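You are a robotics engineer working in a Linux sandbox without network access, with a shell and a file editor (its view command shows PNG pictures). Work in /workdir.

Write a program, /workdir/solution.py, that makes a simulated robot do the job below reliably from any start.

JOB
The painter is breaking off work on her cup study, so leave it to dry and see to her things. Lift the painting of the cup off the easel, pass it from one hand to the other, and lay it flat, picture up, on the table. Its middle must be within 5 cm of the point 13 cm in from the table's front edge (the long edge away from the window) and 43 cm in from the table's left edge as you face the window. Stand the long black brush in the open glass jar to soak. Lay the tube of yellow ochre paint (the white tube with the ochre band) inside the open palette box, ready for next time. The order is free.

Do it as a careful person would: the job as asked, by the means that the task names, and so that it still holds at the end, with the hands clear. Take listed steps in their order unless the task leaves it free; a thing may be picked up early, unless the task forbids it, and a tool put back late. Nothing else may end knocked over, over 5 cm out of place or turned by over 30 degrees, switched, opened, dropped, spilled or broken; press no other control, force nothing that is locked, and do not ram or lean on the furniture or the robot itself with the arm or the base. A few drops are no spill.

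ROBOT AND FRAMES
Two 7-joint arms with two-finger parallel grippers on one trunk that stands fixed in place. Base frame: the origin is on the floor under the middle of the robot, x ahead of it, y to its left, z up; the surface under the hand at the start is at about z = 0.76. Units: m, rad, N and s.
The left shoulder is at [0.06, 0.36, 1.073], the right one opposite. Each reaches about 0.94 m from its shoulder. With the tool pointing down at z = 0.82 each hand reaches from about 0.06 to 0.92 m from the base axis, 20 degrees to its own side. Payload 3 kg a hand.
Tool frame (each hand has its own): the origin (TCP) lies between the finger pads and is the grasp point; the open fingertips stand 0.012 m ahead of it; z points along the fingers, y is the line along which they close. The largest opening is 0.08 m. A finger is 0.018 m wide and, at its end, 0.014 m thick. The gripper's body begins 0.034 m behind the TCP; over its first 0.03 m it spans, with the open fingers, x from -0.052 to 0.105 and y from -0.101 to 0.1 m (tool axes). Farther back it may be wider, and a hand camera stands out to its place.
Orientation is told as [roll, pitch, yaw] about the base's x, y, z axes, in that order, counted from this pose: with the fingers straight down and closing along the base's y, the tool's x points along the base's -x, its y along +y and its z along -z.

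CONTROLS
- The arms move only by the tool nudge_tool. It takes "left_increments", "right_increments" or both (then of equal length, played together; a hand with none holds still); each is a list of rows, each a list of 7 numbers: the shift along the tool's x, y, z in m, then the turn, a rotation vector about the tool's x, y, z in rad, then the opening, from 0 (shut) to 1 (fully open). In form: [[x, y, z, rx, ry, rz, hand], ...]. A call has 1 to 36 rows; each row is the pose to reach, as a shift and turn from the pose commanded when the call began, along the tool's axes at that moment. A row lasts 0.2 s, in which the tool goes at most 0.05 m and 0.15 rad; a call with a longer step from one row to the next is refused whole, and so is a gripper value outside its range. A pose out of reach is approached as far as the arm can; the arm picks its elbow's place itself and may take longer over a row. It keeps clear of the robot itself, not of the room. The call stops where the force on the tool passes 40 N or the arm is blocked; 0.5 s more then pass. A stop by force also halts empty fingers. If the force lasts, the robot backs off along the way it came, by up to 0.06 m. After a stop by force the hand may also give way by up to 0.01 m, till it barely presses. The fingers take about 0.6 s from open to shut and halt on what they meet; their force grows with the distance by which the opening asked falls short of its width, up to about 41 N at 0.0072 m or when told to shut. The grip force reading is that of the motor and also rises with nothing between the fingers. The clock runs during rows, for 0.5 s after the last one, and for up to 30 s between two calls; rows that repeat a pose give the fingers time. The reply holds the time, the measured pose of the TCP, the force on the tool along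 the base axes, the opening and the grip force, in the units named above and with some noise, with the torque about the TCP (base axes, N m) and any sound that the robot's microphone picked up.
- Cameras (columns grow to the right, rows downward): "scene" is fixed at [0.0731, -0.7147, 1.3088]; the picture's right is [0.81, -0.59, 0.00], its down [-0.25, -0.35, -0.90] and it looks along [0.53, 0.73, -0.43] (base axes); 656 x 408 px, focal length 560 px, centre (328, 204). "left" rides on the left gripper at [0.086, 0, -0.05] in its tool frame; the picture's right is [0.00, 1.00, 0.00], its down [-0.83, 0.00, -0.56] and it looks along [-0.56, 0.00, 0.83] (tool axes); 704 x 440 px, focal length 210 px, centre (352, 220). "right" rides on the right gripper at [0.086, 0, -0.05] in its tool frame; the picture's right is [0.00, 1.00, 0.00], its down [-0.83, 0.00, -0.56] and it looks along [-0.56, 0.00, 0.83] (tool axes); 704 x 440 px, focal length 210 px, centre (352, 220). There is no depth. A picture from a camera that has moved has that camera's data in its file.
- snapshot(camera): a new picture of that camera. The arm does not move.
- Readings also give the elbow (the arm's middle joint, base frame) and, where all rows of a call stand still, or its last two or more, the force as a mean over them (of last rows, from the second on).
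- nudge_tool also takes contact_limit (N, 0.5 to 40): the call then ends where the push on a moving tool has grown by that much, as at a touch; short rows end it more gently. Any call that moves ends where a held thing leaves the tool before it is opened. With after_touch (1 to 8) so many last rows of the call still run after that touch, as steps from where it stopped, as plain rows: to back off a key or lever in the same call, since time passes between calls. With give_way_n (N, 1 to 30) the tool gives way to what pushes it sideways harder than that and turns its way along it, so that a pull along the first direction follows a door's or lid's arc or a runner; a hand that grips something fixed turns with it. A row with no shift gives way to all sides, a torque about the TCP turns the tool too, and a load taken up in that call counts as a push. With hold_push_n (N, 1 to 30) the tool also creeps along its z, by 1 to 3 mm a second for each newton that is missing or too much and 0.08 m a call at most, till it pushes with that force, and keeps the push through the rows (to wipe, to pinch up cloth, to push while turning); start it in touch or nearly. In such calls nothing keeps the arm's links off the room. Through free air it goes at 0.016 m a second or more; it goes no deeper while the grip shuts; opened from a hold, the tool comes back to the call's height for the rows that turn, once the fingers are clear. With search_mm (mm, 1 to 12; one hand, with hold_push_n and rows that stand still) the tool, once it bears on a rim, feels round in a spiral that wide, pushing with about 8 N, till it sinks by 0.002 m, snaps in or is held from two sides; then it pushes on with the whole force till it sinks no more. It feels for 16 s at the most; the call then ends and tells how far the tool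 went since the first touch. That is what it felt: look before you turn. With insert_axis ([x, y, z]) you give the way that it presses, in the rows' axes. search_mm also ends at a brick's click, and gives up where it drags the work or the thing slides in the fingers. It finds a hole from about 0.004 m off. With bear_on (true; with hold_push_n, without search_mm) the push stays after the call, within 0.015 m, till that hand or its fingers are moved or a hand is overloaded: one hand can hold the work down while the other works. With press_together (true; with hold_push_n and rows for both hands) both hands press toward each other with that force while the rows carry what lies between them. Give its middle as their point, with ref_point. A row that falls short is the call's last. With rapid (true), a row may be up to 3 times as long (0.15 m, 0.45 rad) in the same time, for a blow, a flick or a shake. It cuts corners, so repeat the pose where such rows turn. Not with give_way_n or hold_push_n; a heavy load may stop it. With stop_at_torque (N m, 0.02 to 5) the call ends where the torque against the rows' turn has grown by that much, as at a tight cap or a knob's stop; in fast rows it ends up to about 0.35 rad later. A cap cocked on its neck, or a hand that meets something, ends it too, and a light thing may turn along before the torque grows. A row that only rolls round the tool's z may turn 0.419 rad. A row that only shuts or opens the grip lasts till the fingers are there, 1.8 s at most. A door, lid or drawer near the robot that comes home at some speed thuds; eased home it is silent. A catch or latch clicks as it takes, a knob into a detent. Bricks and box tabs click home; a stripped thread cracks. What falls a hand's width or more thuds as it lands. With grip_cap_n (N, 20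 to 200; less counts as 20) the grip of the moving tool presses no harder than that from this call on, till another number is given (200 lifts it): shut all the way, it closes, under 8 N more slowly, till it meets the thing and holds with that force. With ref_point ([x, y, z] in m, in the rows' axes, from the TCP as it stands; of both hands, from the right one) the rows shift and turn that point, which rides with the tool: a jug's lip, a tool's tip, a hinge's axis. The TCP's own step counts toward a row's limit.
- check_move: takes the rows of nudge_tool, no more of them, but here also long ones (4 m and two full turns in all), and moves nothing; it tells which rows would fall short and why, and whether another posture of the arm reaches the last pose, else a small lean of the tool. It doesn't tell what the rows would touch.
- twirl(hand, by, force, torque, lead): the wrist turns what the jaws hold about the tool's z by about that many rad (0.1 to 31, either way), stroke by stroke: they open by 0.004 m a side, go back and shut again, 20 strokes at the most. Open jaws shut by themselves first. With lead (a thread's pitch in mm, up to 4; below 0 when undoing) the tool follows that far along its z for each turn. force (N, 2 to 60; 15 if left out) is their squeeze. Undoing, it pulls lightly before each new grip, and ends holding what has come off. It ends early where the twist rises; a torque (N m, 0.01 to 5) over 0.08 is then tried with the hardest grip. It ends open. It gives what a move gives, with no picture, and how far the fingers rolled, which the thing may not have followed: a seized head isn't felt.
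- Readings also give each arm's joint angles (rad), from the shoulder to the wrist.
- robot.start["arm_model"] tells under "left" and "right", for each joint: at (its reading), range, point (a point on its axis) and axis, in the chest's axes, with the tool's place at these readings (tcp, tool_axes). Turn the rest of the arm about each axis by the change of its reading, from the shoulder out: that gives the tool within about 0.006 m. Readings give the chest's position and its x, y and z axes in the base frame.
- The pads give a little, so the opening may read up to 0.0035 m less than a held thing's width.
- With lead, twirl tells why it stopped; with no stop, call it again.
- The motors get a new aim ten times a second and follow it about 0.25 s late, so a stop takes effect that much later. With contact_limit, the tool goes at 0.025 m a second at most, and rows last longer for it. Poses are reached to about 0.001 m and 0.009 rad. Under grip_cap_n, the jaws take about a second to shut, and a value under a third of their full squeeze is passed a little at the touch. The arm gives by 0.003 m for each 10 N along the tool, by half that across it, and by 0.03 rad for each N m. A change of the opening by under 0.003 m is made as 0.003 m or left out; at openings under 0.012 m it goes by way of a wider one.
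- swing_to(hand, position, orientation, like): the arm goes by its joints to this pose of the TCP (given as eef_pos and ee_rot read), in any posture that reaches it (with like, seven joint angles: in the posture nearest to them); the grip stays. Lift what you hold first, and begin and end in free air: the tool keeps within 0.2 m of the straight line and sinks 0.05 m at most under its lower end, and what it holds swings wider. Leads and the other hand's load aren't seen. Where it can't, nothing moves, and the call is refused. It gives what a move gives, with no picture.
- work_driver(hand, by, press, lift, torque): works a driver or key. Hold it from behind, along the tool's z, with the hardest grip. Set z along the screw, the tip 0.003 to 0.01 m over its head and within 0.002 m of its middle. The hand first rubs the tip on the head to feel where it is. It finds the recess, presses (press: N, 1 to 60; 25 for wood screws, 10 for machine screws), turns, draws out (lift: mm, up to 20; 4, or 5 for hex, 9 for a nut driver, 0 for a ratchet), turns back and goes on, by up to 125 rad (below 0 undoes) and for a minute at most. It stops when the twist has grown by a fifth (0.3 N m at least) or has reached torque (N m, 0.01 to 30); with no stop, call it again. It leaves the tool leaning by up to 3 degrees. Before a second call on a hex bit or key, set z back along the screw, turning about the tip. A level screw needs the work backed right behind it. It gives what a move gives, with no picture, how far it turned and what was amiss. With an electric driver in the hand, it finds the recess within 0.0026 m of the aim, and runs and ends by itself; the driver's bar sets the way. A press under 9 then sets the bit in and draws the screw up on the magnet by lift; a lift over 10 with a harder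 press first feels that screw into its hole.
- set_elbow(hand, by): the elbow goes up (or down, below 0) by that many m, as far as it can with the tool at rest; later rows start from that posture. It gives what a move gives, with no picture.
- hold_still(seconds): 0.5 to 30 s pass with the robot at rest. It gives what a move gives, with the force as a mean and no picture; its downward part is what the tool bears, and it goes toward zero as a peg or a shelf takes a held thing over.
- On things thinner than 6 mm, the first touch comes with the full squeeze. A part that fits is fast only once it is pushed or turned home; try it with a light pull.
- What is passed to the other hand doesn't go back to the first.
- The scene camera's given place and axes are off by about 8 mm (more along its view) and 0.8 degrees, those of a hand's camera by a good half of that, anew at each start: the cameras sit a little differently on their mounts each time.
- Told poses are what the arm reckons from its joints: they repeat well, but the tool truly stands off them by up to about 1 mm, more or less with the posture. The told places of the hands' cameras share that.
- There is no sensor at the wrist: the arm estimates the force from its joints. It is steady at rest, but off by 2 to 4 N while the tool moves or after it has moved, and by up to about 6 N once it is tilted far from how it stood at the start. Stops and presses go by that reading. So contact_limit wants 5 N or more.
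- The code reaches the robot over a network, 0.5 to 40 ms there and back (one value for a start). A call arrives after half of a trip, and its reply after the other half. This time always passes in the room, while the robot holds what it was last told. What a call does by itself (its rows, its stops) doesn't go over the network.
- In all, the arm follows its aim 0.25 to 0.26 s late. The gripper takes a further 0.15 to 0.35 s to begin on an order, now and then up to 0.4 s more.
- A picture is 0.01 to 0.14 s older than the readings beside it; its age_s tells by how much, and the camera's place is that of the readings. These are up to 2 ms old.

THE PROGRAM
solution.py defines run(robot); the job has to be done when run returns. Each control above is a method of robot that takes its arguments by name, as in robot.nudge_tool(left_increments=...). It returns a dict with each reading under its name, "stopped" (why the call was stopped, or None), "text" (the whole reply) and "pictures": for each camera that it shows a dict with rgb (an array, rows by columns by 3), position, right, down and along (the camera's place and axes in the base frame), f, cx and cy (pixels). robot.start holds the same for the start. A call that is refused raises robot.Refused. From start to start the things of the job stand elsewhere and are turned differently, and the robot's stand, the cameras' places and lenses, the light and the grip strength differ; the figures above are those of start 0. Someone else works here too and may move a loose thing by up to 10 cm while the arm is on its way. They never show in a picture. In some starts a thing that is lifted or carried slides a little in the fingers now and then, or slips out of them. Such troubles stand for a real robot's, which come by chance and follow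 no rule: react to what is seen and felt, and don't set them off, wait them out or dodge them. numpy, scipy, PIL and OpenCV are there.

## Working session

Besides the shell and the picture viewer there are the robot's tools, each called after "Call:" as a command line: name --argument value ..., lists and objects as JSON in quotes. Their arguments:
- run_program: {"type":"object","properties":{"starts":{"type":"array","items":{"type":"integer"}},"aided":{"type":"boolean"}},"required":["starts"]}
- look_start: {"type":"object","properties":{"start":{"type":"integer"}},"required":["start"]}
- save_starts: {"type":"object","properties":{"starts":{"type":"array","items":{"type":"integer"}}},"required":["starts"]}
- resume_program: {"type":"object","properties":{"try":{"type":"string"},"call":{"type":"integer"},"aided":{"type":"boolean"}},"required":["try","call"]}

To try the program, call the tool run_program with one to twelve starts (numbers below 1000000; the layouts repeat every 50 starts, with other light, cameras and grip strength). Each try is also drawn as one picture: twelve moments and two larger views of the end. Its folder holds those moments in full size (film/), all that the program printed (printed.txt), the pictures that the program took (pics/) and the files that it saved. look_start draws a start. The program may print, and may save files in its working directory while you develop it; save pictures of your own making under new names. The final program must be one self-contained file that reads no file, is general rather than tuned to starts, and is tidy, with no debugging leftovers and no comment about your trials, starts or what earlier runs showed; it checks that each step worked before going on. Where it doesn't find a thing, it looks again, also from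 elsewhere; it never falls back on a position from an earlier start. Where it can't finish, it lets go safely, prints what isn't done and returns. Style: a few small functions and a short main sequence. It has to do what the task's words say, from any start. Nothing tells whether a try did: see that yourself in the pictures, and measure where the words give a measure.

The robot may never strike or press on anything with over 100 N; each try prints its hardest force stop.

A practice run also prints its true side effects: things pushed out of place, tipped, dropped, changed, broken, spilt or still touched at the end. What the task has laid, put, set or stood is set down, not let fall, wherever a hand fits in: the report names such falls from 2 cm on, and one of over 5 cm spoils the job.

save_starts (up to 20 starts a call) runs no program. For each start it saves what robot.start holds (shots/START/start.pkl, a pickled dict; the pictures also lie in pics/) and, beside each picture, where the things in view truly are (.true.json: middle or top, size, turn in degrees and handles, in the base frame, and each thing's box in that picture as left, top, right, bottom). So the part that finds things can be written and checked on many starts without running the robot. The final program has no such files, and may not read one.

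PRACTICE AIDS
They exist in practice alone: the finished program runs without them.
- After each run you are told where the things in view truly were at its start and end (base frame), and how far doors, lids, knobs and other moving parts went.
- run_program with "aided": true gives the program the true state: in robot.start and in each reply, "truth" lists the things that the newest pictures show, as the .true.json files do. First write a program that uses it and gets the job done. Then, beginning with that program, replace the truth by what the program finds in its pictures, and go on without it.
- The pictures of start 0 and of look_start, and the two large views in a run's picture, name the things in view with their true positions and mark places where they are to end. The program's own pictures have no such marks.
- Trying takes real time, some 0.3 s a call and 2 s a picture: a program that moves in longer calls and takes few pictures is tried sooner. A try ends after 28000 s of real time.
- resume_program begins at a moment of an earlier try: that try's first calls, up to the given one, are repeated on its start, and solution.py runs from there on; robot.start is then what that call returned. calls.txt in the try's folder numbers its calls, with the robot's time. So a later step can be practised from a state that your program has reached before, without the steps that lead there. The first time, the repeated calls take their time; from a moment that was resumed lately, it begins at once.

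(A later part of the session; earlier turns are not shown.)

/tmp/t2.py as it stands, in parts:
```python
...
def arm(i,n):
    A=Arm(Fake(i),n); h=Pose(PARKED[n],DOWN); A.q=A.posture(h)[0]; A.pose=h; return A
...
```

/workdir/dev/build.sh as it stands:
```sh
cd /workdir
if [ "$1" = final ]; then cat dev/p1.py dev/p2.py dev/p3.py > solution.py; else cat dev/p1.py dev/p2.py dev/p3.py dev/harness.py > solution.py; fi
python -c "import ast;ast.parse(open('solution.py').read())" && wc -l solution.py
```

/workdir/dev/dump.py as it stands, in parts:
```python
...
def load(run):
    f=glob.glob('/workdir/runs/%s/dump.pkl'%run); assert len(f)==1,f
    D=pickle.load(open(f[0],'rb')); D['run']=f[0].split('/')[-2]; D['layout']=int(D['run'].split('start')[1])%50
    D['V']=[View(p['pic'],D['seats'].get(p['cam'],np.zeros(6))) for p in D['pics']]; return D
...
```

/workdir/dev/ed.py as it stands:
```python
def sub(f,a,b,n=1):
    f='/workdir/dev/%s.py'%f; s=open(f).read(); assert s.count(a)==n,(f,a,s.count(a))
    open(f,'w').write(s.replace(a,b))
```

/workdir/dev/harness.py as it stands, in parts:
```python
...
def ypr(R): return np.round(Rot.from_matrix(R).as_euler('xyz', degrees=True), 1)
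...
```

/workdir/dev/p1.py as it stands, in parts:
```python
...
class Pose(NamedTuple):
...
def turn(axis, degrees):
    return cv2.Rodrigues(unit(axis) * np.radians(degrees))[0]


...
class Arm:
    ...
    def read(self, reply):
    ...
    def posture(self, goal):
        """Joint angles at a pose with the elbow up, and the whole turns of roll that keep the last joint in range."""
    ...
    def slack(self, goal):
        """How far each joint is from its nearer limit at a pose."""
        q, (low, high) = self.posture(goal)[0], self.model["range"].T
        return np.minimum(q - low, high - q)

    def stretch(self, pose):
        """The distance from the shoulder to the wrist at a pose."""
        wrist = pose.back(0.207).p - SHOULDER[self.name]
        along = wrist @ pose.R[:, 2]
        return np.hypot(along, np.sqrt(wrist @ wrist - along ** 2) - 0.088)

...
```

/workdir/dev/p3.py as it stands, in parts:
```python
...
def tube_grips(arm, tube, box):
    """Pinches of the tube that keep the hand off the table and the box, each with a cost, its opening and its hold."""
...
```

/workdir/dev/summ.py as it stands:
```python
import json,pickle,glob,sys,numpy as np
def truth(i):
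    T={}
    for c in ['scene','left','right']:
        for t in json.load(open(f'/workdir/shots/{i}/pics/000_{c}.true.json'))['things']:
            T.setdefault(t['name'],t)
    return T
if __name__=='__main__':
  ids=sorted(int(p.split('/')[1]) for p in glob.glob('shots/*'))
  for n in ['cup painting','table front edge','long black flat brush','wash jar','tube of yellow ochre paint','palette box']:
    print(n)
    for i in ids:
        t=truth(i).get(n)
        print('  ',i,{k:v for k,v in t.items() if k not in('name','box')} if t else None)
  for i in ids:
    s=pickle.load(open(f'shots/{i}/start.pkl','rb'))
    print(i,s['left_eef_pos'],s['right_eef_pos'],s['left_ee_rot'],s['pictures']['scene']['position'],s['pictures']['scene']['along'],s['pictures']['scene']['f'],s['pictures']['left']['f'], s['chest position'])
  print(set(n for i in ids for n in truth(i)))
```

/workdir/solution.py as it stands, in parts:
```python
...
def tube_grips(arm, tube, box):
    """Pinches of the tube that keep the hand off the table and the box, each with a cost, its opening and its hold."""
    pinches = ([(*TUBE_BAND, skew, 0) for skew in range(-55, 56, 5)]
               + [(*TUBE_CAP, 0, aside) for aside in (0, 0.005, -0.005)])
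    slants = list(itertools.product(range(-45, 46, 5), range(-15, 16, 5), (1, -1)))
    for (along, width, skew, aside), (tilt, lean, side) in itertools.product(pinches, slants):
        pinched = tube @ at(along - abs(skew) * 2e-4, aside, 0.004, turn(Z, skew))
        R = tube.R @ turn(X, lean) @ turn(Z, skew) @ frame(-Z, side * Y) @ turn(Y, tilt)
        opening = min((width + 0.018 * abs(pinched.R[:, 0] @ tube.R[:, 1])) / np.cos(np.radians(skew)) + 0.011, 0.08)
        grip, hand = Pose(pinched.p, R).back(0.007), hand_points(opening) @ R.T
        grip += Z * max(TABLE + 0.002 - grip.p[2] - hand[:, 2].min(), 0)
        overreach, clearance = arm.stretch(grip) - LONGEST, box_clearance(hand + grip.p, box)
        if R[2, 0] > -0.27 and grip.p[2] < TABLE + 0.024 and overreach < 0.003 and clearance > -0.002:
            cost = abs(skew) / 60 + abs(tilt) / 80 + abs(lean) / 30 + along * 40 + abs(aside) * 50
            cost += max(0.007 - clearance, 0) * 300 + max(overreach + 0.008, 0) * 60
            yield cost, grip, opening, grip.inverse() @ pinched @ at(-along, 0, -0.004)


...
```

```bash
cd /workdir; cat dev/dump.py
```

```text
import sys,os,pickle,glob,time; sys.path.insert(0,'/workdir/dev')
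from recs import sheet,recs
exec(open('/workdir/dev/p1.py').read()+open('/workdir/dev/p2.py').read()+open('/workdir/dev/p3.py').read())
from summ import truth
np.set_printoptions(precision=3,suppress=True,linewidth=190)
def load(run):
    f=glob.glob('/workdir/runs/%s/dump.pkl'%run); assert len(f)==1,f
    D=pickle.load(open(f[0],'rb')); D['run']=f[0].split('/')[-2]; D['layout']=int(D['run'].split('start')[1])%50
    D['V']=[View(p['pic'],D['seats'].get(p['cam'],np.zeros(6))) for p in D['pics']]; return D
def loadall(pat='*'): return [load(f.split('/')[-2]) for f in sorted(glob.glob('/workdir/runs/%s/dump.pkl'%pat))]
def gamma(rgb): return (16*np.sqrt(rgb.astype(float).clip(0,254))).astype(np.uint8)
def bright(t): return (16*np.sqrt(np.nan_to_num(np.exp(t)-6).clip(0,254))).astype(np.uint8)
def overlay(v,look=None,pose=None,k=1):
    im=cv2.resize(gamma(v.picture['rgb'][:330]),None,fx=k,fy=k,interpolation=cv2.INTER_CUBIC)
    if pose is not None:
        for P,col in((look[:,3:6],(0,120,255)),(look[:,:3],(0,255,0))):
            for x,y in v.pixels(P@pose.R.T+pose.p)*k:
                if 0<=x<im.shape[1] and 0<=y<im.shape[0]: im[int(y),int(x)]=col
    return im
def patch(v,pose,x0,x1,hy,res,z=0):
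    G=np.stack(np.broadcast_arrays(np.arange(x0,x1,res),np.arange(hy,-hy,-res)[:,None],z),-1)
    return bright(v.sample(G@pose.R.T+pose.p))
def ypr(R): return np.round(Rot.from_matrix(R).as_euler('xyz', degrees=True), 1)
if __name__=='__main__':
    D=load(sys.argv[1]); ims=[];lab=[]
    for n in map(int,sys.argv[2].split(',')):
        f=next((f for f in D['finds'][::-1] if n in f['views']),None)
        look=globals().get(f['name'],UPRIGHT_BRUSH) if f else None
        ims.append(overlay(D['V'][n],look,Pose(*f['found']) if f else None)); lab.append('%d %s %s'%(n,D['pics'][n]['who'],'%s %.2f'%(f['name'],f['score']) if f else ''))
    sheet(ims,'/workdir/view/a.png',int(sys.argv[3]),float(sys.argv[4]),lab)
```

```bash
cd /workdir; sed -n '/== stow_tube/,$p' runs/026_start2269/log.txt | cut -c1-220; cat /tmp/t2.py; python dev/dump.py 033_start3719 38,39,42,45 2 1.0; grep -n "" runs/033_start3719/calls.txt | sed -n '225,250p' | cut -c1-260
```

```text
 310.6 == stow_tube
 316.8 find BOX find_box:563 [35, 36] 0.73 ok [ 0.685 -0.197  0.77 ] [  0.    0.  179.5] off 0.413
 321.3 find TUBE find_tube:754 [37] 0.91 ok [ 0.951 -0.276  0.767] [  0.    0.  -88.3] off 0.303
 334.1 find TUBE pick_tube:740 [38] 0.55 ok [ 0.96  -0.281  0.767] [  0.    0.  -99.3] off 0.030
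 338.6   feel r pick_tube:743 False [ 0.949 -0.287  0.784] o 0.0798 q [ 0.27  1.6  -0.54  0.51 -0.41  0.45 -1.74]
 342.1   grasp r pick_tube:744 None [ 0.949 -0.287  0.784] o 0.0248 q [ 0.26  1.6  -0.54  0.5  -0.41  0.45 -1.74]
 347.6 find BOX stow_tube:768 [39] 0.47 ok [ 0.687 -0.201  0.77 ] [   0.     0.  -179.4] off 0.006
 350.4   feel r stow_tube:772 False [ 0.673 -0.171  0.793] o 0.0248 q [ 1.36  1.16 -1.06  2.06 -0.66 -0.04 -0.98]
 359.6 find BOXED_TUBE stow_tube:775 [40] 0.79 ok [ 0.673 -0.164  0.776] [ -0.    0.4 -31.4] off 0.015
exec(open('/workdir/dev/dump.py').read().split("if __name__")[0])
class Fake:
    def __init__(s,i): s.start=pickle.load(open('/workdir/shots/%d/start.pkl'%i,'rb'))
def arm(i,n):
    A=Arm(Fake(i),n); h=Pose(PARKED[n],DOWN); A.q=A.posture(h)[0]; A.pose=h; return A
if __name__=='__main__':
  L=arm(0,'left')
  for rot in (0,10,15,20):
    E=Pose(np.array([-0.105,0.068,0]),turn(Z,-rot)@frame(X,Z))
    for xe,ye in((.33,-.2),(.48,-.15),(.33,-.1)):
        P=Pose(np.array([xe+.388,ye+.272,.86]),turn(Z,-74)@turn(X,52)); g=P@E
        pts=hand_points(.044)@g.R.T+g.p; s=L.slack(g)
        print(rot,xe,ye,'low %.3f box %.3f'%(pts[:,2].min(),pts[-21:,2].min()),'slack',s.round(2),'%.3f'%stretch(L,g))
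    print('   handover',L.slack(HANDOVER@E).round(2))
  R=arm(19,'right'); tube=Pose(np.array([.95,-.277,.767]),turn(Z,-90)); box=Pose(np.array([.683,-.197,.77]),turn(Z,180))
  for along,w in((.022,.025),(.048,.015),(-.04,.035)):
    res=[]
    for skew,tilt,lean,side in itertools.product(range(-80,81,5),range(-60,61,5),range(-15,16,5),(1,-1)):
        Rm=tube.R@turn(X,lean)@turn(Z,skew)@frame(-Z,side*Y)@turn(Y,tilt)
        op=w/np.cos(np.radians(skew))+.018*abs(np.tan(np.radians(skew)))+.008
        if op>.08: continue
        pts=hand_points(op)@Rm.T
        g=Pose(tube.p+tube.R@[along,0,.004],Rm).back(.007); g+=Z*max(TABLE+.0015-g.p[2]-pts[:,2].min(),0)
        if g.p[2]<TABLE+.022: res.append((stretch(R,g),skew,tilt,lean,side,op,g.p[2],box_clearance(pts+g.p,box),Rm[2,0]))
    print(along); print(np.array(sorted(res)[:4]))
225:225 325.5 s check_move
226:226 327.0 s nudge_tool
227:227 328.1 s hold_still
228:228 328.1 s snapshot
229:229 329.8 s check_move
230:230 331.8 s nudge_tool
231:231 332.8 s hold_still
232:232 332.8 s snapshot
233:233 334.6 s check_move
234:234 337.8 s nudge_tool
235:235 339.0 s check_move
236:236 339.0 s check_move
237:237 343.9 s nudge_tool
238:238 345.1 s nudge_tool
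239:239 346.1 s hold_still
240:240 346.2 s snapshot
241:241 347.7 s nudge_tool
242:242 350.5 s nudge_tool
243:243 354.0 s nudge_tool
244:244 355.8 s nudge_tool
245:245 357.3 s nudge_tool
246:246 358.7 s nudge_tool
247:247 360.8 s nudge_tool
248:248 363.4 s swing_to
249:249 365.3 s nudge_tool
250:250 367.6 s swing_to
```

View /workdir/view/a.png

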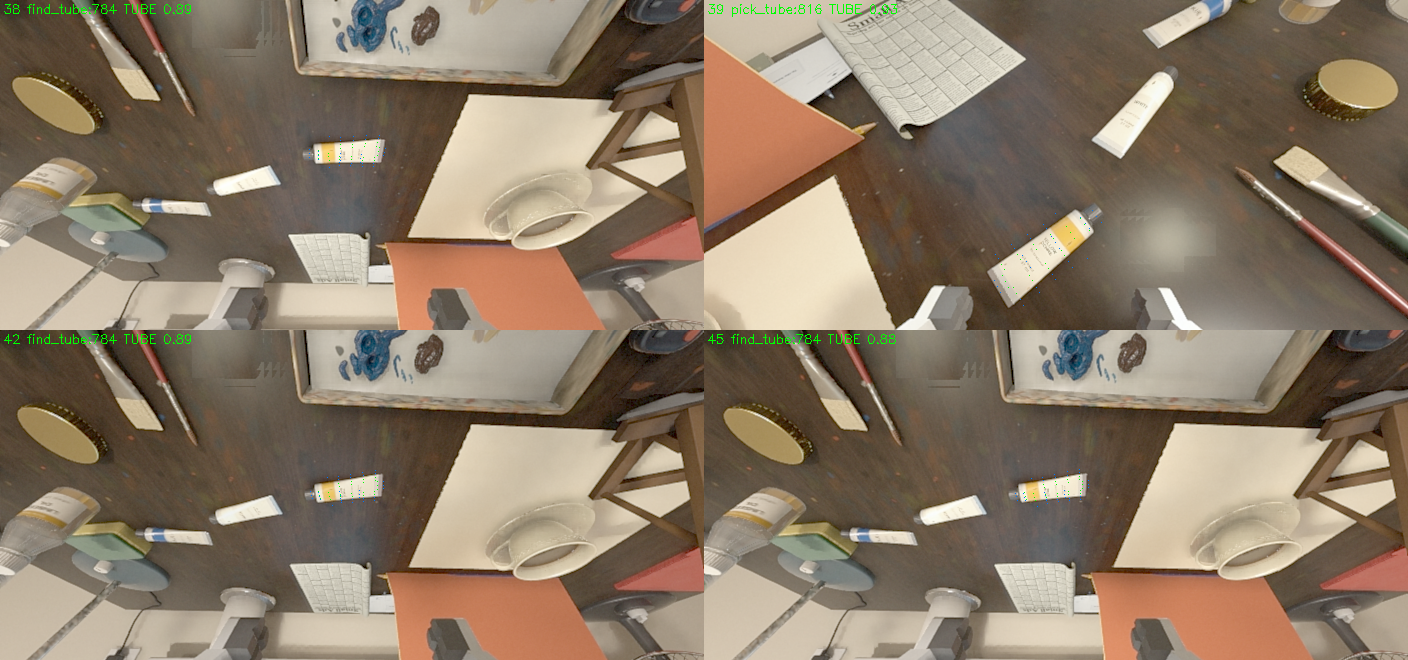

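```bash
cd /workdir; cat > /tmp/v1.py <<'E'
exec(open('/tmp/t2.py').read().split("if __name__=='__main__':\n  L")[0])
import inspect
R=arm(19,'right'); box=Pose(np.array([.683,-.197,.77]),turn(Z,180))
for p,yaw in(((.949,-.277),-92),((.951,-.276),-88.3),((.95,-.277),-90)):
    tube=Pose(np.array([*p,.767]),turn(Z,yaw))
    opts=sorted(tube_grips(R,tube,box),key=lambda o:o[0]); print(p,yaw,len(opts))
    for c,g,op,hold in opts[:6]:
        tips=np.array([(x,s*op/2,.012) for s in(1,-1) for x in(.009,-.009)])@g.R.T+g.p
        loc=(tips-tube.p)@tube.R
        print('  %.2f'%c,g.p,'op %.3f'%op,'z',g.R[:,2].round(2),'y',g.R[:,1].round(2),'str %.4f'%R.stretch(g),'sl6 %.2f'%R.slack(g)[6],'tips',(loc*1000).round(0).tolist())
E
python /tmp/v1.py; cat shots/19/*scene*.true.json 2>/dev/null | head -0; python - <<'E'
import json,glob
import sys; sys.path.insert(0,'/workdir/dev')
from summ import truth
T=truth(19); print(T['tube of yellow ochre paint']); print(list(T))
E
```

```text
(0.949, -0.277) -92 13
  2.84 [ 0.944 -0.29   0.782] op 0.080 z [ 0.66  0.35 -0.66] y [ 0.54 -0.84  0.1 ] str 0.7108 sl6 0.28 tips [[38.0, 30.0, 18.0], [46.0, 21.0, 4.0], [-28.0, -15.0, 10.0], [-20.0, -24.0, -4.0]]
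  2.91 [ 0.944 -0.29   0.782] op 0.080 z [ 0.62  0.31 -0.73] y [ 0.54 -0.84  0.1 ] str 0.7136 sl6 0.06 tips [[38.0, 31.0, 17.0], [46.0, 21.0, 4.0], [-28.0, -15.0, 9.0], [-19.0, -25.0, -4.0]]
  2.91 [ 0.944 -0.29   0.78 ] op 0.080 z [ 0.6   0.35 -0.72] y [ 0.54 -0.84  0.05] str 0.7155 sl6 0.07 tips [[38.0, 31.0, 12.0], [46.0, 21.0, -0.0], [-28.0, -15.0, 8.0], [-20.0, -25.0, -4.0]]
  2.92 [ 0.944 -0.291  0.777] op 0.080 z [ 0.59  0.39 -0.71] y [ 0.54 -0.84  0.  ] str 0.7174 sl6 0.07 tips [[38.0, 31.0, 8.0], [45.0, 21.0, -5.0], [-27.0, -15.0, 8.0], [-20.0, -25.0, -5.0]]
  2.94 [ 0.944 -0.291  0.779] op 0.080 z [ 0.65  0.38 -0.65] y [ 0.54 -0.84  0.05] str 0.7125 sl6 0.28 tips [[38.0, 31.0, 13.0], [45.0, 21.0, -0.0], [-27.0, -15.0, 9.0], [-20.0, -24.0, -4.0]]
  2.94 [ 0.944 -0.291  0.783] op 0.080 z [ 0.71  0.38 -0.6 ] y [ 0.54 -0.84  0.1 ] str 0.7086 sl6 0.51 tips [[38.0, 30.0, 20.0], [45.0, 22.0, 6.0], [-27.0, -15.0, 13.0], [-20.0, -23.0, -2.0]]
(0.951, -0.276) -88.3 7
  3.22 [ 0.946 -0.284  0.783] op 0.080 z [ 0.7  -0.38 -0.6 ] y [-0.54 -0.84 -0.1 ] str 0.7168 sl6 2.09 tips [[49.0, -15.0, 13.0], [42.0, -23.0, -2.0], [-16.0, 30.0, 20.0], [-23.0, 22.0, 6.0]]
  3.30 [ 0.947 -0.289  0.782] op 0.080 z [ 0.59  0.35 -0.73] y [ 0.59 -0.8   0.1 ] str 0.7182 sl6 0.08 tips [[38.0, 31.0, 17.0], [46.0, 21.0, 4.0], [-28.0, -15.0, 9.0], [-19.0, -25.0, -4.0]]
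  3.42 [ 0.947 -0.29   0.782] op 0.080 z [ 0.64  0.39 -0.66] y [ 0.59 -0.8   0.1 ] str 0.7152 sl6 0.29 tips [[38.0, 30.0, 18.0], [46.0, 21.0, 4.0], [-28.0, -15.0, 10.0], [-20.0, -24.0, -4.0]]
  3.49 [ 0.947 -0.29   0.783] op 0.080 z [ 0.68  0.43 -0.6 ] y [ 0.59 -0.8   0.1 ] str 0.7128 sl6 0.50 tips [[38.0, 30.0, 20.0], [45.0, 22.0, 6.0], [-27.0, -15.0, 13.0], [-20.0, -23.0, -2.0]]
  3.52 [ 0.947 -0.29   0.779] op 0.080 z [ 0.63  0.42 -0.65] y [ 0.6  -0.8   0.05] str 0.7173 sl6 0.27 tips [[38.0, 31.0, 13.0], [45.0, 21.0, -0.0], [-27.0, -15.0, 9.0], [-20.0, -24.0, -4.0]]
  4.82 [ 0.947 -0.291  0.782] op 0.071 z [ 0.61  0.43 -0.67] y [ 0.66 -0.75  0.11] str 0.7182 sl6 0.33 tips [[33.0, 30.0, 18.0], [42.0, 21.0, 5.0], [-22.0, -15.0, 10.0], [-13.0, -24.0, -3.0]]
(0.95, -0.277) -90 10
  3.05 [ 0.946 -0.29   0.782] op 0.080 z [ 0.6   0.33 -0.73] y [ 0.56 -0.82  0.1 ] str 0.7159 sl6 0.08 tips [[38.0, 31.0, 17.0], [46.0, 21.0, 4.0], [-28.0, -15.0, 9.0], [-19.0, -25.0, -4.0]]
  3.14 [ 0.946 -0.291  0.78 ] op 0.080 z [ 0.59  0.37 -0.72] y [ 0.57 -0.82  0.05] str 0.7180 sl6 0.08 tips [[38.0, 31.0, 12.0], [46.0, 21.0, -0.0], [-28.0, -15.0, 8.0], [-20.0, -25.0, -4.0]]
  3.18 [ 0.945 -0.291  0.782] op 0.080 z [ 0.65  0.37 -0.66] y [ 0.56 -0.82  0.1 ] str 0.7130 sl6 0.29 tips [[38.0, 30.0, 18.0], [46.0, 21.0, 4.0], [-28.0, -15.0, 10.0], [-20.0, -24.0, -4.0]]
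  3.23 [ 0.945 -0.285  0.783] op 0.080 z [ 0.69 -0.41 -0.6 ] y [-0.56 -0.82 -0.1 ] str 0.7169 sl6 2.11 tips [[49.0, -15.0, 13.0], [42.0, -23.0, -2.0], [-16.0, 30.0, 20.0], [-23.0, 22.0, 6.0]]
  3.26 [ 0.945 -0.291  0.783] op 0.080 z [ 0.69  0.41 -0.6 ] y [ 0.56 -0.82  0.1 ] str 0.7107 sl6 0.51 tips [[38.0, 30.0, 20.0], [45.0, 22.0, 6.0], [-27.0, -15.0, 13.0], [-20.0, -23.0, -2.0]]
  3.28 [ 0.946 -0.291  0.779] op 0.080 z [ 0.64  0.41 -0.65] y [ 0.57 -0.82  0.05] str 0.7149 sl6 0.28 tips [[38.0, 31.0, 13.0], [45.0, 21.0, -0.0], [-27.0, -15.0, 9.0], [-20.0, -24.0, -4.0]]
{'name': 'tube of yellow ochre paint', 'centre': [0.95, -0.277, 0.767], 'size': [0.024, 0.035, 0.104], 'yaw': -90.0, 'tilt': 83, 'foot_top_z': [0.749, 0.785], 'box': [485, 195, 523, 213]}
['cup painting', 'table front edge', 'long black flat brush', 'wash jar', 'tube of yellow ochre paint', 'palette', 'blob of yellow paint', 'blob of yellow ochre paint', 'eraser', 'brush wash jar', 'blob of white paint', 'blob of crimson paint', 'palette box', 'blob of orange paint', 'blob of violet paint', 'black paint rag']
```

```bash
cd /workdir; cat > /tmp/v2.py <<'E'
exec(open('/tmp/t2.py').read().split("if __name__=='__main__':\n  L")[0])
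for run in sys.argv[1:]:
  D=load(run); R=arm(D['layout'],'right')
  f=next(f for f in D['finds'] if f['name']=='TUBE' and f['score']>f['enough']); b=[g for g in D['finds'] if g['name']=='BOX' and g['views'][-1]<f['views'][0]][-1]
  pic=D['pics'][f['views'][0]]; R.q=pic['q']; R.pose=Pose(*pic['pose']); tube=Pose(*f['found']); box=Pose(*b['found'])
  opts=sorted(tube_grips(R,tube,box),key=lambda o:o[0]); print(run,tube.p,ypr(tube.R),len(opts),R.q)
  for c,g,op,hold in opts[:8]:
        tips=np.array([(x,s*op/2,.012) for s in(1,-1) for x in(.009,-.009)])@g.R.T+g.p
        loc=(tips-tube.p)@tube.R
        print('  %.2f'%c,g.p,'op %.3f'%op,'z',g.R[:,2].round(2),'y',g.R[:,1].round(2),'str %.4f'%R.stretch(g),'q',R.posture(g)[0].round(2),'sl6 %.2f'%R.slack(g)[6],'tipz',(loc[:,2]*1000).round(0).tolist())
print(R.model['range'].T)
E
python /tmp/v2.py 033_start3719 026_start2269 033_start3737; grep -h "grasp r pick_tube" runs/0[23]*/log.txt | awk '{print}' | cut -c1-200 | sort -k8 | tail -22
```

```text
033_start3719 [ 0.949 -0.277  0.767] [  0.   0. -92.] 13 [-0.014  0.843  0.199  1.096 -0.209  0.913  0.175]
  3.07 [ 0.944 -0.289  0.782] op 0.080 z [ 0.56  0.27 -0.78] y [ 0.54 -0.84  0.1 ] str 0.7174 q [ 0.07  1.49 -0.    0.58  0.51  0.48  2.22] sl6 -0.15 tipz [15.0, 4.0, 7.0, -4.0]
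  3.14 [ 0.944 -0.29   0.782] op 0.080 z [ 0.62  0.31 -0.73] y [ 0.54 -0.84  0.1 ] str 0.7133 q [0.08 1.45 0.   0.67 0.73 0.39 2.02] sl6 0.06 tipz [17.0, 4.0, 9.0, -4.0]
  3.23 [ 0.944 -0.29   0.777] op 0.080 z [ 0.59  0.38 -0.71] y [ 0.54 -0.84  0.  ] str 0.7170 q [ 0.06  1.52 -0.    0.55  0.82  0.5   2.01] sl6 0.07 tipz [8.0, -5.0, 8.0, -5.0]
  3.24 [ 0.944 -0.29   0.78 ] op 0.080 z [ 0.6   0.35 -0.72] y [ 0.54 -0.84  0.05] str 0.7151 q [0.07 1.48 0.   0.62 0.78 0.45 2.01] sl6 0.07 tipz [12.0, -0.0, 8.0, -4.0]
  3.25 [ 0.943 -0.285  0.783] op 0.080 z [ 0.68 -0.43 -0.6 ] y [-0.59 -0.8  -0.1 ] str 0.7173 q [ 0.13  1.54  0.    0.51 -1.12  0.61 -1.52] sl6 2.13 tipz [13.0, -2.0, 20.0, 6.0]
  3.29 [ 0.944 -0.29   0.782] op 0.080 z [ 0.66  0.35 -0.66] y [ 0.54 -0.84  0.1 ] str 0.7105 q [0.09 1.44 0.   0.69 0.97 0.35 1.8 ] sl6 0.28 tipz [18.0, 4.0, 10.0, -4.0]
  3.39 [ 0.944 -0.29   0.779] op 0.080 z [ 0.65  0.38 -0.65] y [ 0.54 -0.84  0.05] str 0.7121 q [0.08 1.46 0.   0.65 1.01 0.4  1.79] sl6 0.28 tipz [13.0, -0.0, 9.0, -4.0]
  3.39 [ 0.943 -0.29   0.783] op 0.080 z [ 0.71  0.38 -0.6 ] y [ 0.54 -0.84  0.1 ] str 0.7083 q [0.09 1.44 0.01 0.69 1.22 0.34 1.56] sl6 0.51 tipz [20.0, 6.0, 13.0, -2.0]
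026_start2269 [ 0.951 -0.276  0.767] [  0.    0.  -88.3] 8 [-0.017  0.84   0.201  1.101 -0.215  0.911  0.178]
  3.19 [ 0.946 -0.285  0.783] op 0.080 z [ 0.71 -0.38 -0.6 ] y [-0.54 -0.84 -0.1 ] str 0.7163 q [ 0.12  1.52  0.    0.53 -1.13  0.54 -1.55] sl6 2.09 tipz [13.0, -2.0, 20.0, 6.0]
  3.28 [ 0.946 -0.285  0.782] op 0.080 z [ 0.66 -0.35 -0.66] y [-0.54 -0.84 -0.1 ] str 0.7188 q [ 0.12  1.56  0.    0.47 -0.92  0.56 -1.74] sl6 1.90 tipz [10.0, -4.0, 18.0, 4.0]
  3.92 [ 0.947 -0.29   0.782] op 0.080 z [ 0.59  0.35 -0.73] y [ 0.59 -0.8   0.1 ] str 0.7178 q [ 0.07  1.52 -0.    0.54  0.72  0.49  1.99] sl6 0.08 tipz [17.0, 4.0, 9.0, -4.0]
  4.04 [ 0.946 -0.29   0.782] op 0.080 z [ 0.64  0.39 -0.66] y [ 0.59 -0.8   0.1 ] str 0.7148 q [0.07 1.49 0.   0.6  0.95 0.43 1.78] sl6 0.30 tipz [18.0, 4.0, 10.0, -4.0]
  4.11 [ 0.946 -0.29   0.783] op 0.080 z [ 0.68  0.43 -0.6 ] y [ 0.59 -0.8   0.1 ] str 0.7124 q [0.07 1.47 0.   0.63 1.18 0.42 1.57] sl6 0.51 tipz [20.0, 6.0, 13.0, -2.0]
  4.14 [ 0.947 -0.29   0.779] op 0.080 z [ 0.63  0.42 -0.65] y [ 0.6  -0.8   0.05] str 0.7169 q [ 0.06  1.53 -0.    0.53  0.96  0.49  1.81] sl6 0.27 tipz [13.0, -0.0, 9.0, -4.0]
  5.42 [ 0.947 -0.291  0.782] op 0.071 z [ 0.61  0.43 -0.67] y [ 0.66 -0.75  0.11] str 0.7178 q [ 0.05  1.54 -0.    0.5   0.91  0.53  1.75] sl6 0.33 tipz [18.0, 5.0, 10.0, -3.0]
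  5.47 [ 0.946 -0.292  0.783] op 0.071 z [ 0.64  0.47 -0.6 ] y [ 0.66 -0.75  0.11] str 0.7155 q [0.05 1.51 0.   0.56 1.12 0.51 1.56] sl6 0.52 tipz [20.0, 6.0, 12.0, -2.0]
033_start3737 [ 0.9   -0.278  0.767] [  0.    0.  -88.9] 456 [-0.014  0.812  0.197  1.14  -0.197  0.991  0.201]
  2.09 [ 0.899 -0.29   0.778] op 0.080 z [ 0.28  0.2  -0.94] y [ 0.59 -0.81  0.  ] str 0.7086 q [ 0.06  1.31 -0.    0.8   0.28  0.75 -3.89] sl6 -0.24 tipz [2.0, -4.0, 2.0, -4.0]
  2.18 [ 0.899 -0.295  0.78 ] op 0.059 z [ 0.29  0.45 -0.85] y [ 0.78 -0.63 -0.07] str 0.7084 q [0.01 1.32 0.   0.78 0.65 0.82 1.88] sl6 0.20 tipz [5.0, -4.0, 9.0, -0.0]
  2.18 [ 0.899 -0.291  0.778] op 0.071 z [ 0.26  0.23 -0.94] y [ 0.66 -0.75  0.  ] str 0.7116 q [ 0.05  1.33 -0.    0.75  0.3   0.8   2.29] sl6 -0.22 tipz [2.0, -4.0, 2.0, -4.0]
  2.23 [ 0.898 -0.294  0.78 ] op 0.064 z [ 0.32  0.41 -0.85] y [ 0.72 -0.69 -0.06] str 0.7021 q [0.03 1.28 0.   0.87 0.65 0.73 1.95] sl6 0.13 tipz [5.0, -4.0, 9.0, -0.0]
  2.25 [ 0.898 -0.292  0.779] op 0.071 z [ 0.3   0.33 -0.9 ] y [ 0.66 -0.75 -0.06] str 0.7050 q [ 0.04  1.29 -0.    0.85  0.49  0.74  2.16] sl6 -0.08 tipz [4.0, -4.0, 8.0, -0.0]
  2.29 [ 0.899 -0.293  0.78 ] op 0.064 z [ 0.27  0.36 -0.89] y [ 0.72 -0.69 -0.06] str 0.7100 q [ 0.03  1.33 -0.    0.77  0.51  0.81  2.07] sl6 0.00 tipz [4.0, -4.0, 8.0, -0.0]
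  2.30 [ 0.899 -0.292  0.778] op 0.064 z [ 0.24  0.25 -0.94] y [ 0.72 -0.69  0.  ] str 0.7150 q [ 0.04  1.37 -0.    0.67  0.32  0.87  2.2 ] sl6 -0.12 tipz [2.0, -4.0, 2.0, -4.0]
  2.32 [ 0.898 -0.292  0.78 ] op 0.071 z [ 0.36  0.38 -0.85] y [ 0.66 -0.75 -0.06] str 0.6966 q [0.04 1.25 0.   0.94 0.64 0.65 2.02] sl6 0.05 tipz [5.0, -4.0, 9.0, -0.0]
[[-2.862 -1.728 -2.862  0.105 -2.862 -0.576 -3.648]
 [ 2.862  1.728  2.862  3.037  2.862  3.124  2.077]]
 289.4   grasp r pick_tube:744 None [ 0.849 -0.3    0.777] o 0.0262 q [ 0.12  1.25 -0.08  0.81  0.09  1.08  1.66]
 352.4   grasp r pick_tube:739 None [ 0.797 -0.3    0.778] o 0.0263 q [ 0.2   0.99 -0.16  1.31  0.17  0.84  1.61]
 403.9   grasp r pick_tube:739 None [ 0.899 -0.335  0.778] o 0.0248 q [-0.09  1.32  0.31  0.79 -0.66  0.82 -2.25]
 302.2   grasp r pick_tube:746 None [ 0.896 -0.336  0.777] o 0.0276 q [-0.02  1.3   0.2   0.82 -0.7   0.82 -1.93]
 299.6   grasp r pick_tube:744 None [ 0.895 -0.336  0.778] o 0.0285 q [-0.09  1.32  0.32  0.81 -0.71  0.85 -2.09]
 289.7   grasp r pick_tube:710 None [ 0.896 -0.343  0.78 ] o 0.0246 q [-0.07  1.28  0.06  0.86  0.59  0.78  1.87]
 357.7   grasp r pick_tube:739 None [ 0.848 -0.347  0.778] o 0.0264 q [ 0.08  1.23 -0.14  0.86  0.15  1.06  1.57]
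 373.5   grasp r pick_tube:710 None [ 0.847 -0.347  0.778] o 0.0264 q [ 0.09  1.22 -0.14  0.87  0.16  1.06  1.6 ]
 336.0   grasp r pick_tube:744 None [ 0.799 -0.347  0.778] o 0.0264 q [ 0.1   0.99 -0.11  1.31  0.13  0.85  1.54]
 332.2   grasp r pick_tube:706 None [ 0.802 -0.348  0.778] o 0.0262 q [ 0.13  1.   -0.16  1.29  0.17  0.86  1.46]
 334.1   grasp r pick_tube:710 None [ 0.798 -0.348  0.778] o 0.0262 q [ 0.14  0.99 -0.17  1.31  0.19  0.85  1.52]
 330.6   grasp r pick_tube:745 None [ 0.848 -0.348  0.778] o 0.0263 q [ 0.07  1.24 -0.11  0.84  0.12  1.07  1.57]
 394.1   grasp r pick_tube:739 None [ 0.797 -0.348  0.778] o 0.0264 q [ 0.12  0.99 -0.14  1.32  0.17  0.85  1.56]
 444.9   grasp r pick_tube:744 None [ 0.852 -0.348  0.778] o 0.0265 q [ 0.05  1.26 -0.08  0.8   0.08  1.09  1.51]
 296.6   grasp r pick_tube:820 None [ 0.796 -0.348  0.779] o 0.0263 q [ 0.1   0.98 -0.11  1.33  0.11  0.83  1.61]
 283.9   grasp r pick_tube:710 None [ 0.849 -0.349  0.778] o 0.0261 q [ 0.08  1.24 -0.13  0.84  0.14  1.08  1.57]
 339.9   grasp r pick_tube:820 None [ 0.849 -0.349  0.778] o 0.0262 q [ 0.06  1.24 -0.09  0.84  0.1   1.07  1.56]
 294.5   grasp r pick_tube:820 None [ 0.798 -0.349  0.778] o 0.0263 q [ 0.09  0.99 -0.1   1.32  0.11  0.84  1.56]
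 333.8   grasp r pick_tube:706 None [ 0.848 -0.349  0.778] o 0.0263 q [ 0.1   1.23 -0.18  0.86  0.2   1.06  1.56]
 496.9   grasp r pick_tube:744 None [ 0.806 -0.372  0.778] o 0.0148 q [ 0.06  1.02 -0.1   1.25  0.12  0.88  1.49]
 303.6   grasp r pick_tube:746 None [ 0.801 -0.378  0.778] o 0.0149 q [ 0.1   1.01 -0.17  1.29  0.18  0.87  1.53]
 299.2   grasp r pick_tube:820 None [ 0.802 -0.379  0.778] o 0.0148 q [ 0.05  1.01 -0.1   1.28  0.11  0.87  1.5 ]
```

```bash
cd /workdir; python - <<'E'
exec(open('/workdir/dev/ed.py').read())
sub('p3',"""            cost += max(0.007 - clearance, 0) * 300 + max(overreach + 0.008, 0) * 60
""","""            high_at_tail = -opening * R[2, 1] * R[:, 1] @ tube.R[:, 0]
            cost += max(0.007 - clearance, 0) * 300 + max(overreach + 0.008, 0) * 60
            cost += max(high_at_tail - 0.003, 0) * 400
""")
E
python /tmp/v2.py 033_start3719 026_start2269 033_start3737 | cut -c1-170 | grep -v "^\[" | awk '/^0/{n=0} n++<5'
cat > dev/buildonly.sh <<'E'
cd /workdir; sh dev/build.sh
cat >> solution.py <<F
_attempt1 = attempt
def attempt(task, step, arms, *a):
    if step.__name__ in ('survey', '$1'): return _attempt1(task, step, arms, *a)
F
E
sh dev/buildonly.sh stow_tube
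```

```text
033_start3719 [ 0.949 -0.277  0.767] [  0.   0. -92.] 13 [-0.014  0.843  0.199  1.096 -0.209  0.913  0.175]
  3.07 [ 0.944 -0.289  0.782] op 0.080 z [ 0.56  0.27 -0.78] y [ 0.54 -0.84  0.1 ] str 0.7174 q [ 0.07  1.49 -0.    0.58  0.51  0.48  2.22] sl6 -0.15 tipz [15.0, 4.0, 7.0
  3.14 [ 0.944 -0.29   0.782] op 0.080 z [ 0.62  0.31 -0.73] y [ 0.54 -0.84  0.1 ] str 0.7133 q [0.08 1.45 0.   0.67 0.73 0.39 2.02] sl6 0.06 tipz [17.0, 4.0, 9.0, -4.0]
  3.23 [ 0.944 -0.29   0.777] op 0.080 z [ 0.59  0.38 -0.71] y [ 0.54 -0.84  0.  ] str 0.7170 q [ 0.06  1.52 -0.    0.55  0.82  0.5   2.01] sl6 0.07 tipz [8.0, -5.0, 8.0,
  3.24 [ 0.944 -0.29   0.78 ] op 0.080 z [ 0.6   0.35 -0.72] y [ 0.54 -0.84  0.05] str 0.7151 q [0.07 1.48 0.   0.62 0.78 0.45 2.01] sl6 0.07 tipz [12.0, -0.0, 8.0, -4.0]
026_start2269 [ 0.951 -0.276  0.767] [  0.    0.  -88.3] 8 [-0.017  0.84   0.201  1.101 -0.215  0.911  0.178]
  3.92 [ 0.947 -0.29   0.782] op 0.080 z [ 0.59  0.35 -0.73] y [ 0.59 -0.8   0.1 ] str 0.7178 q [ 0.07  1.52 -0.    0.54  0.72  0.49  1.99] sl6 0.08 tipz [17.0, 4.0, 9.0,
  4.04 [ 0.946 -0.29   0.782] op 0.080 z [ 0.64  0.39 -0.66] y [ 0.59 -0.8   0.1 ] str 0.7148 q [0.07 1.49 0.   0.6  0.95 0.43 1.78] sl6 0.30 tipz [18.0, 4.0, 10.0, -4.0]
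  4.11 [ 0.946 -0.29   0.783] op 0.080 z [ 0.68  0.43 -0.6 ] y [ 0.59 -0.8   0.1 ] str 0.7124 q [0.07 1.47 0.   0.63 1.18 0.42 1.57] sl6 0.51 tipz [20.0, 6.0, 13.0, -2.0]
  4.14 [ 0.947 -0.29   0.779] op 0.080 z [ 0.63  0.42 -0.65] y [ 0.6  -0.8   0.05] str 0.7169 q [ 0.06  1.53 -0.    0.53  0.96  0.49  1.81] sl6 0.27 tipz [13.0, -0.0, 9.0
033_start3737 [ 0.9   -0.278  0.767] [  0.    0.  -88.9] 456 [-0.014  0.812  0.197  1.14  -0.197  0.991  0.201]
  2.09 [ 0.899 -0.29   0.778] op 0.080 z [ 0.28  0.2  -0.94] y [ 0.59 -0.81  0.  ] str 0.7086 q [ 0.06  1.31 -0.    0.8   0.28  0.75 -3.89] sl6 -0.24 tipz [2.0, -4.0, 2.0
  2.18 [ 0.899 -0.295  0.78 ] op 0.059 z [ 0.29  0.45 -0.85] y [ 0.78 -0.63 -0.07] str 0.7084 q [0.01 1.32 0.   0.78 0.65 0.82 1.88] sl6 0.20 tipz [5.0, -4.0, 9.0, -0.0]
  2.18 [ 0.899 -0.291  0.778] op 0.071 z [ 0.26  0.23 -0.94] y [ 0.66 -0.75  0.  ] str 0.7116 q [ 0.05  1.33 -0.    0.75  0.3   0.8   2.29] sl6 -0.22 tipz [2.0, -4.0, 2.0
  2.23 [ 0.898 -0.294  0.78 ] op 0.064 z [ 0.32  0.41 -0.85] y [ 0.72 -0.69 -0.06] str 0.7021 q [0.03 1.28 0.   0.87 0.65 0.73 1.95] sl6 0.13 tipz [5.0, -4.0, 9.0, -0.0]
951 solution.py
```

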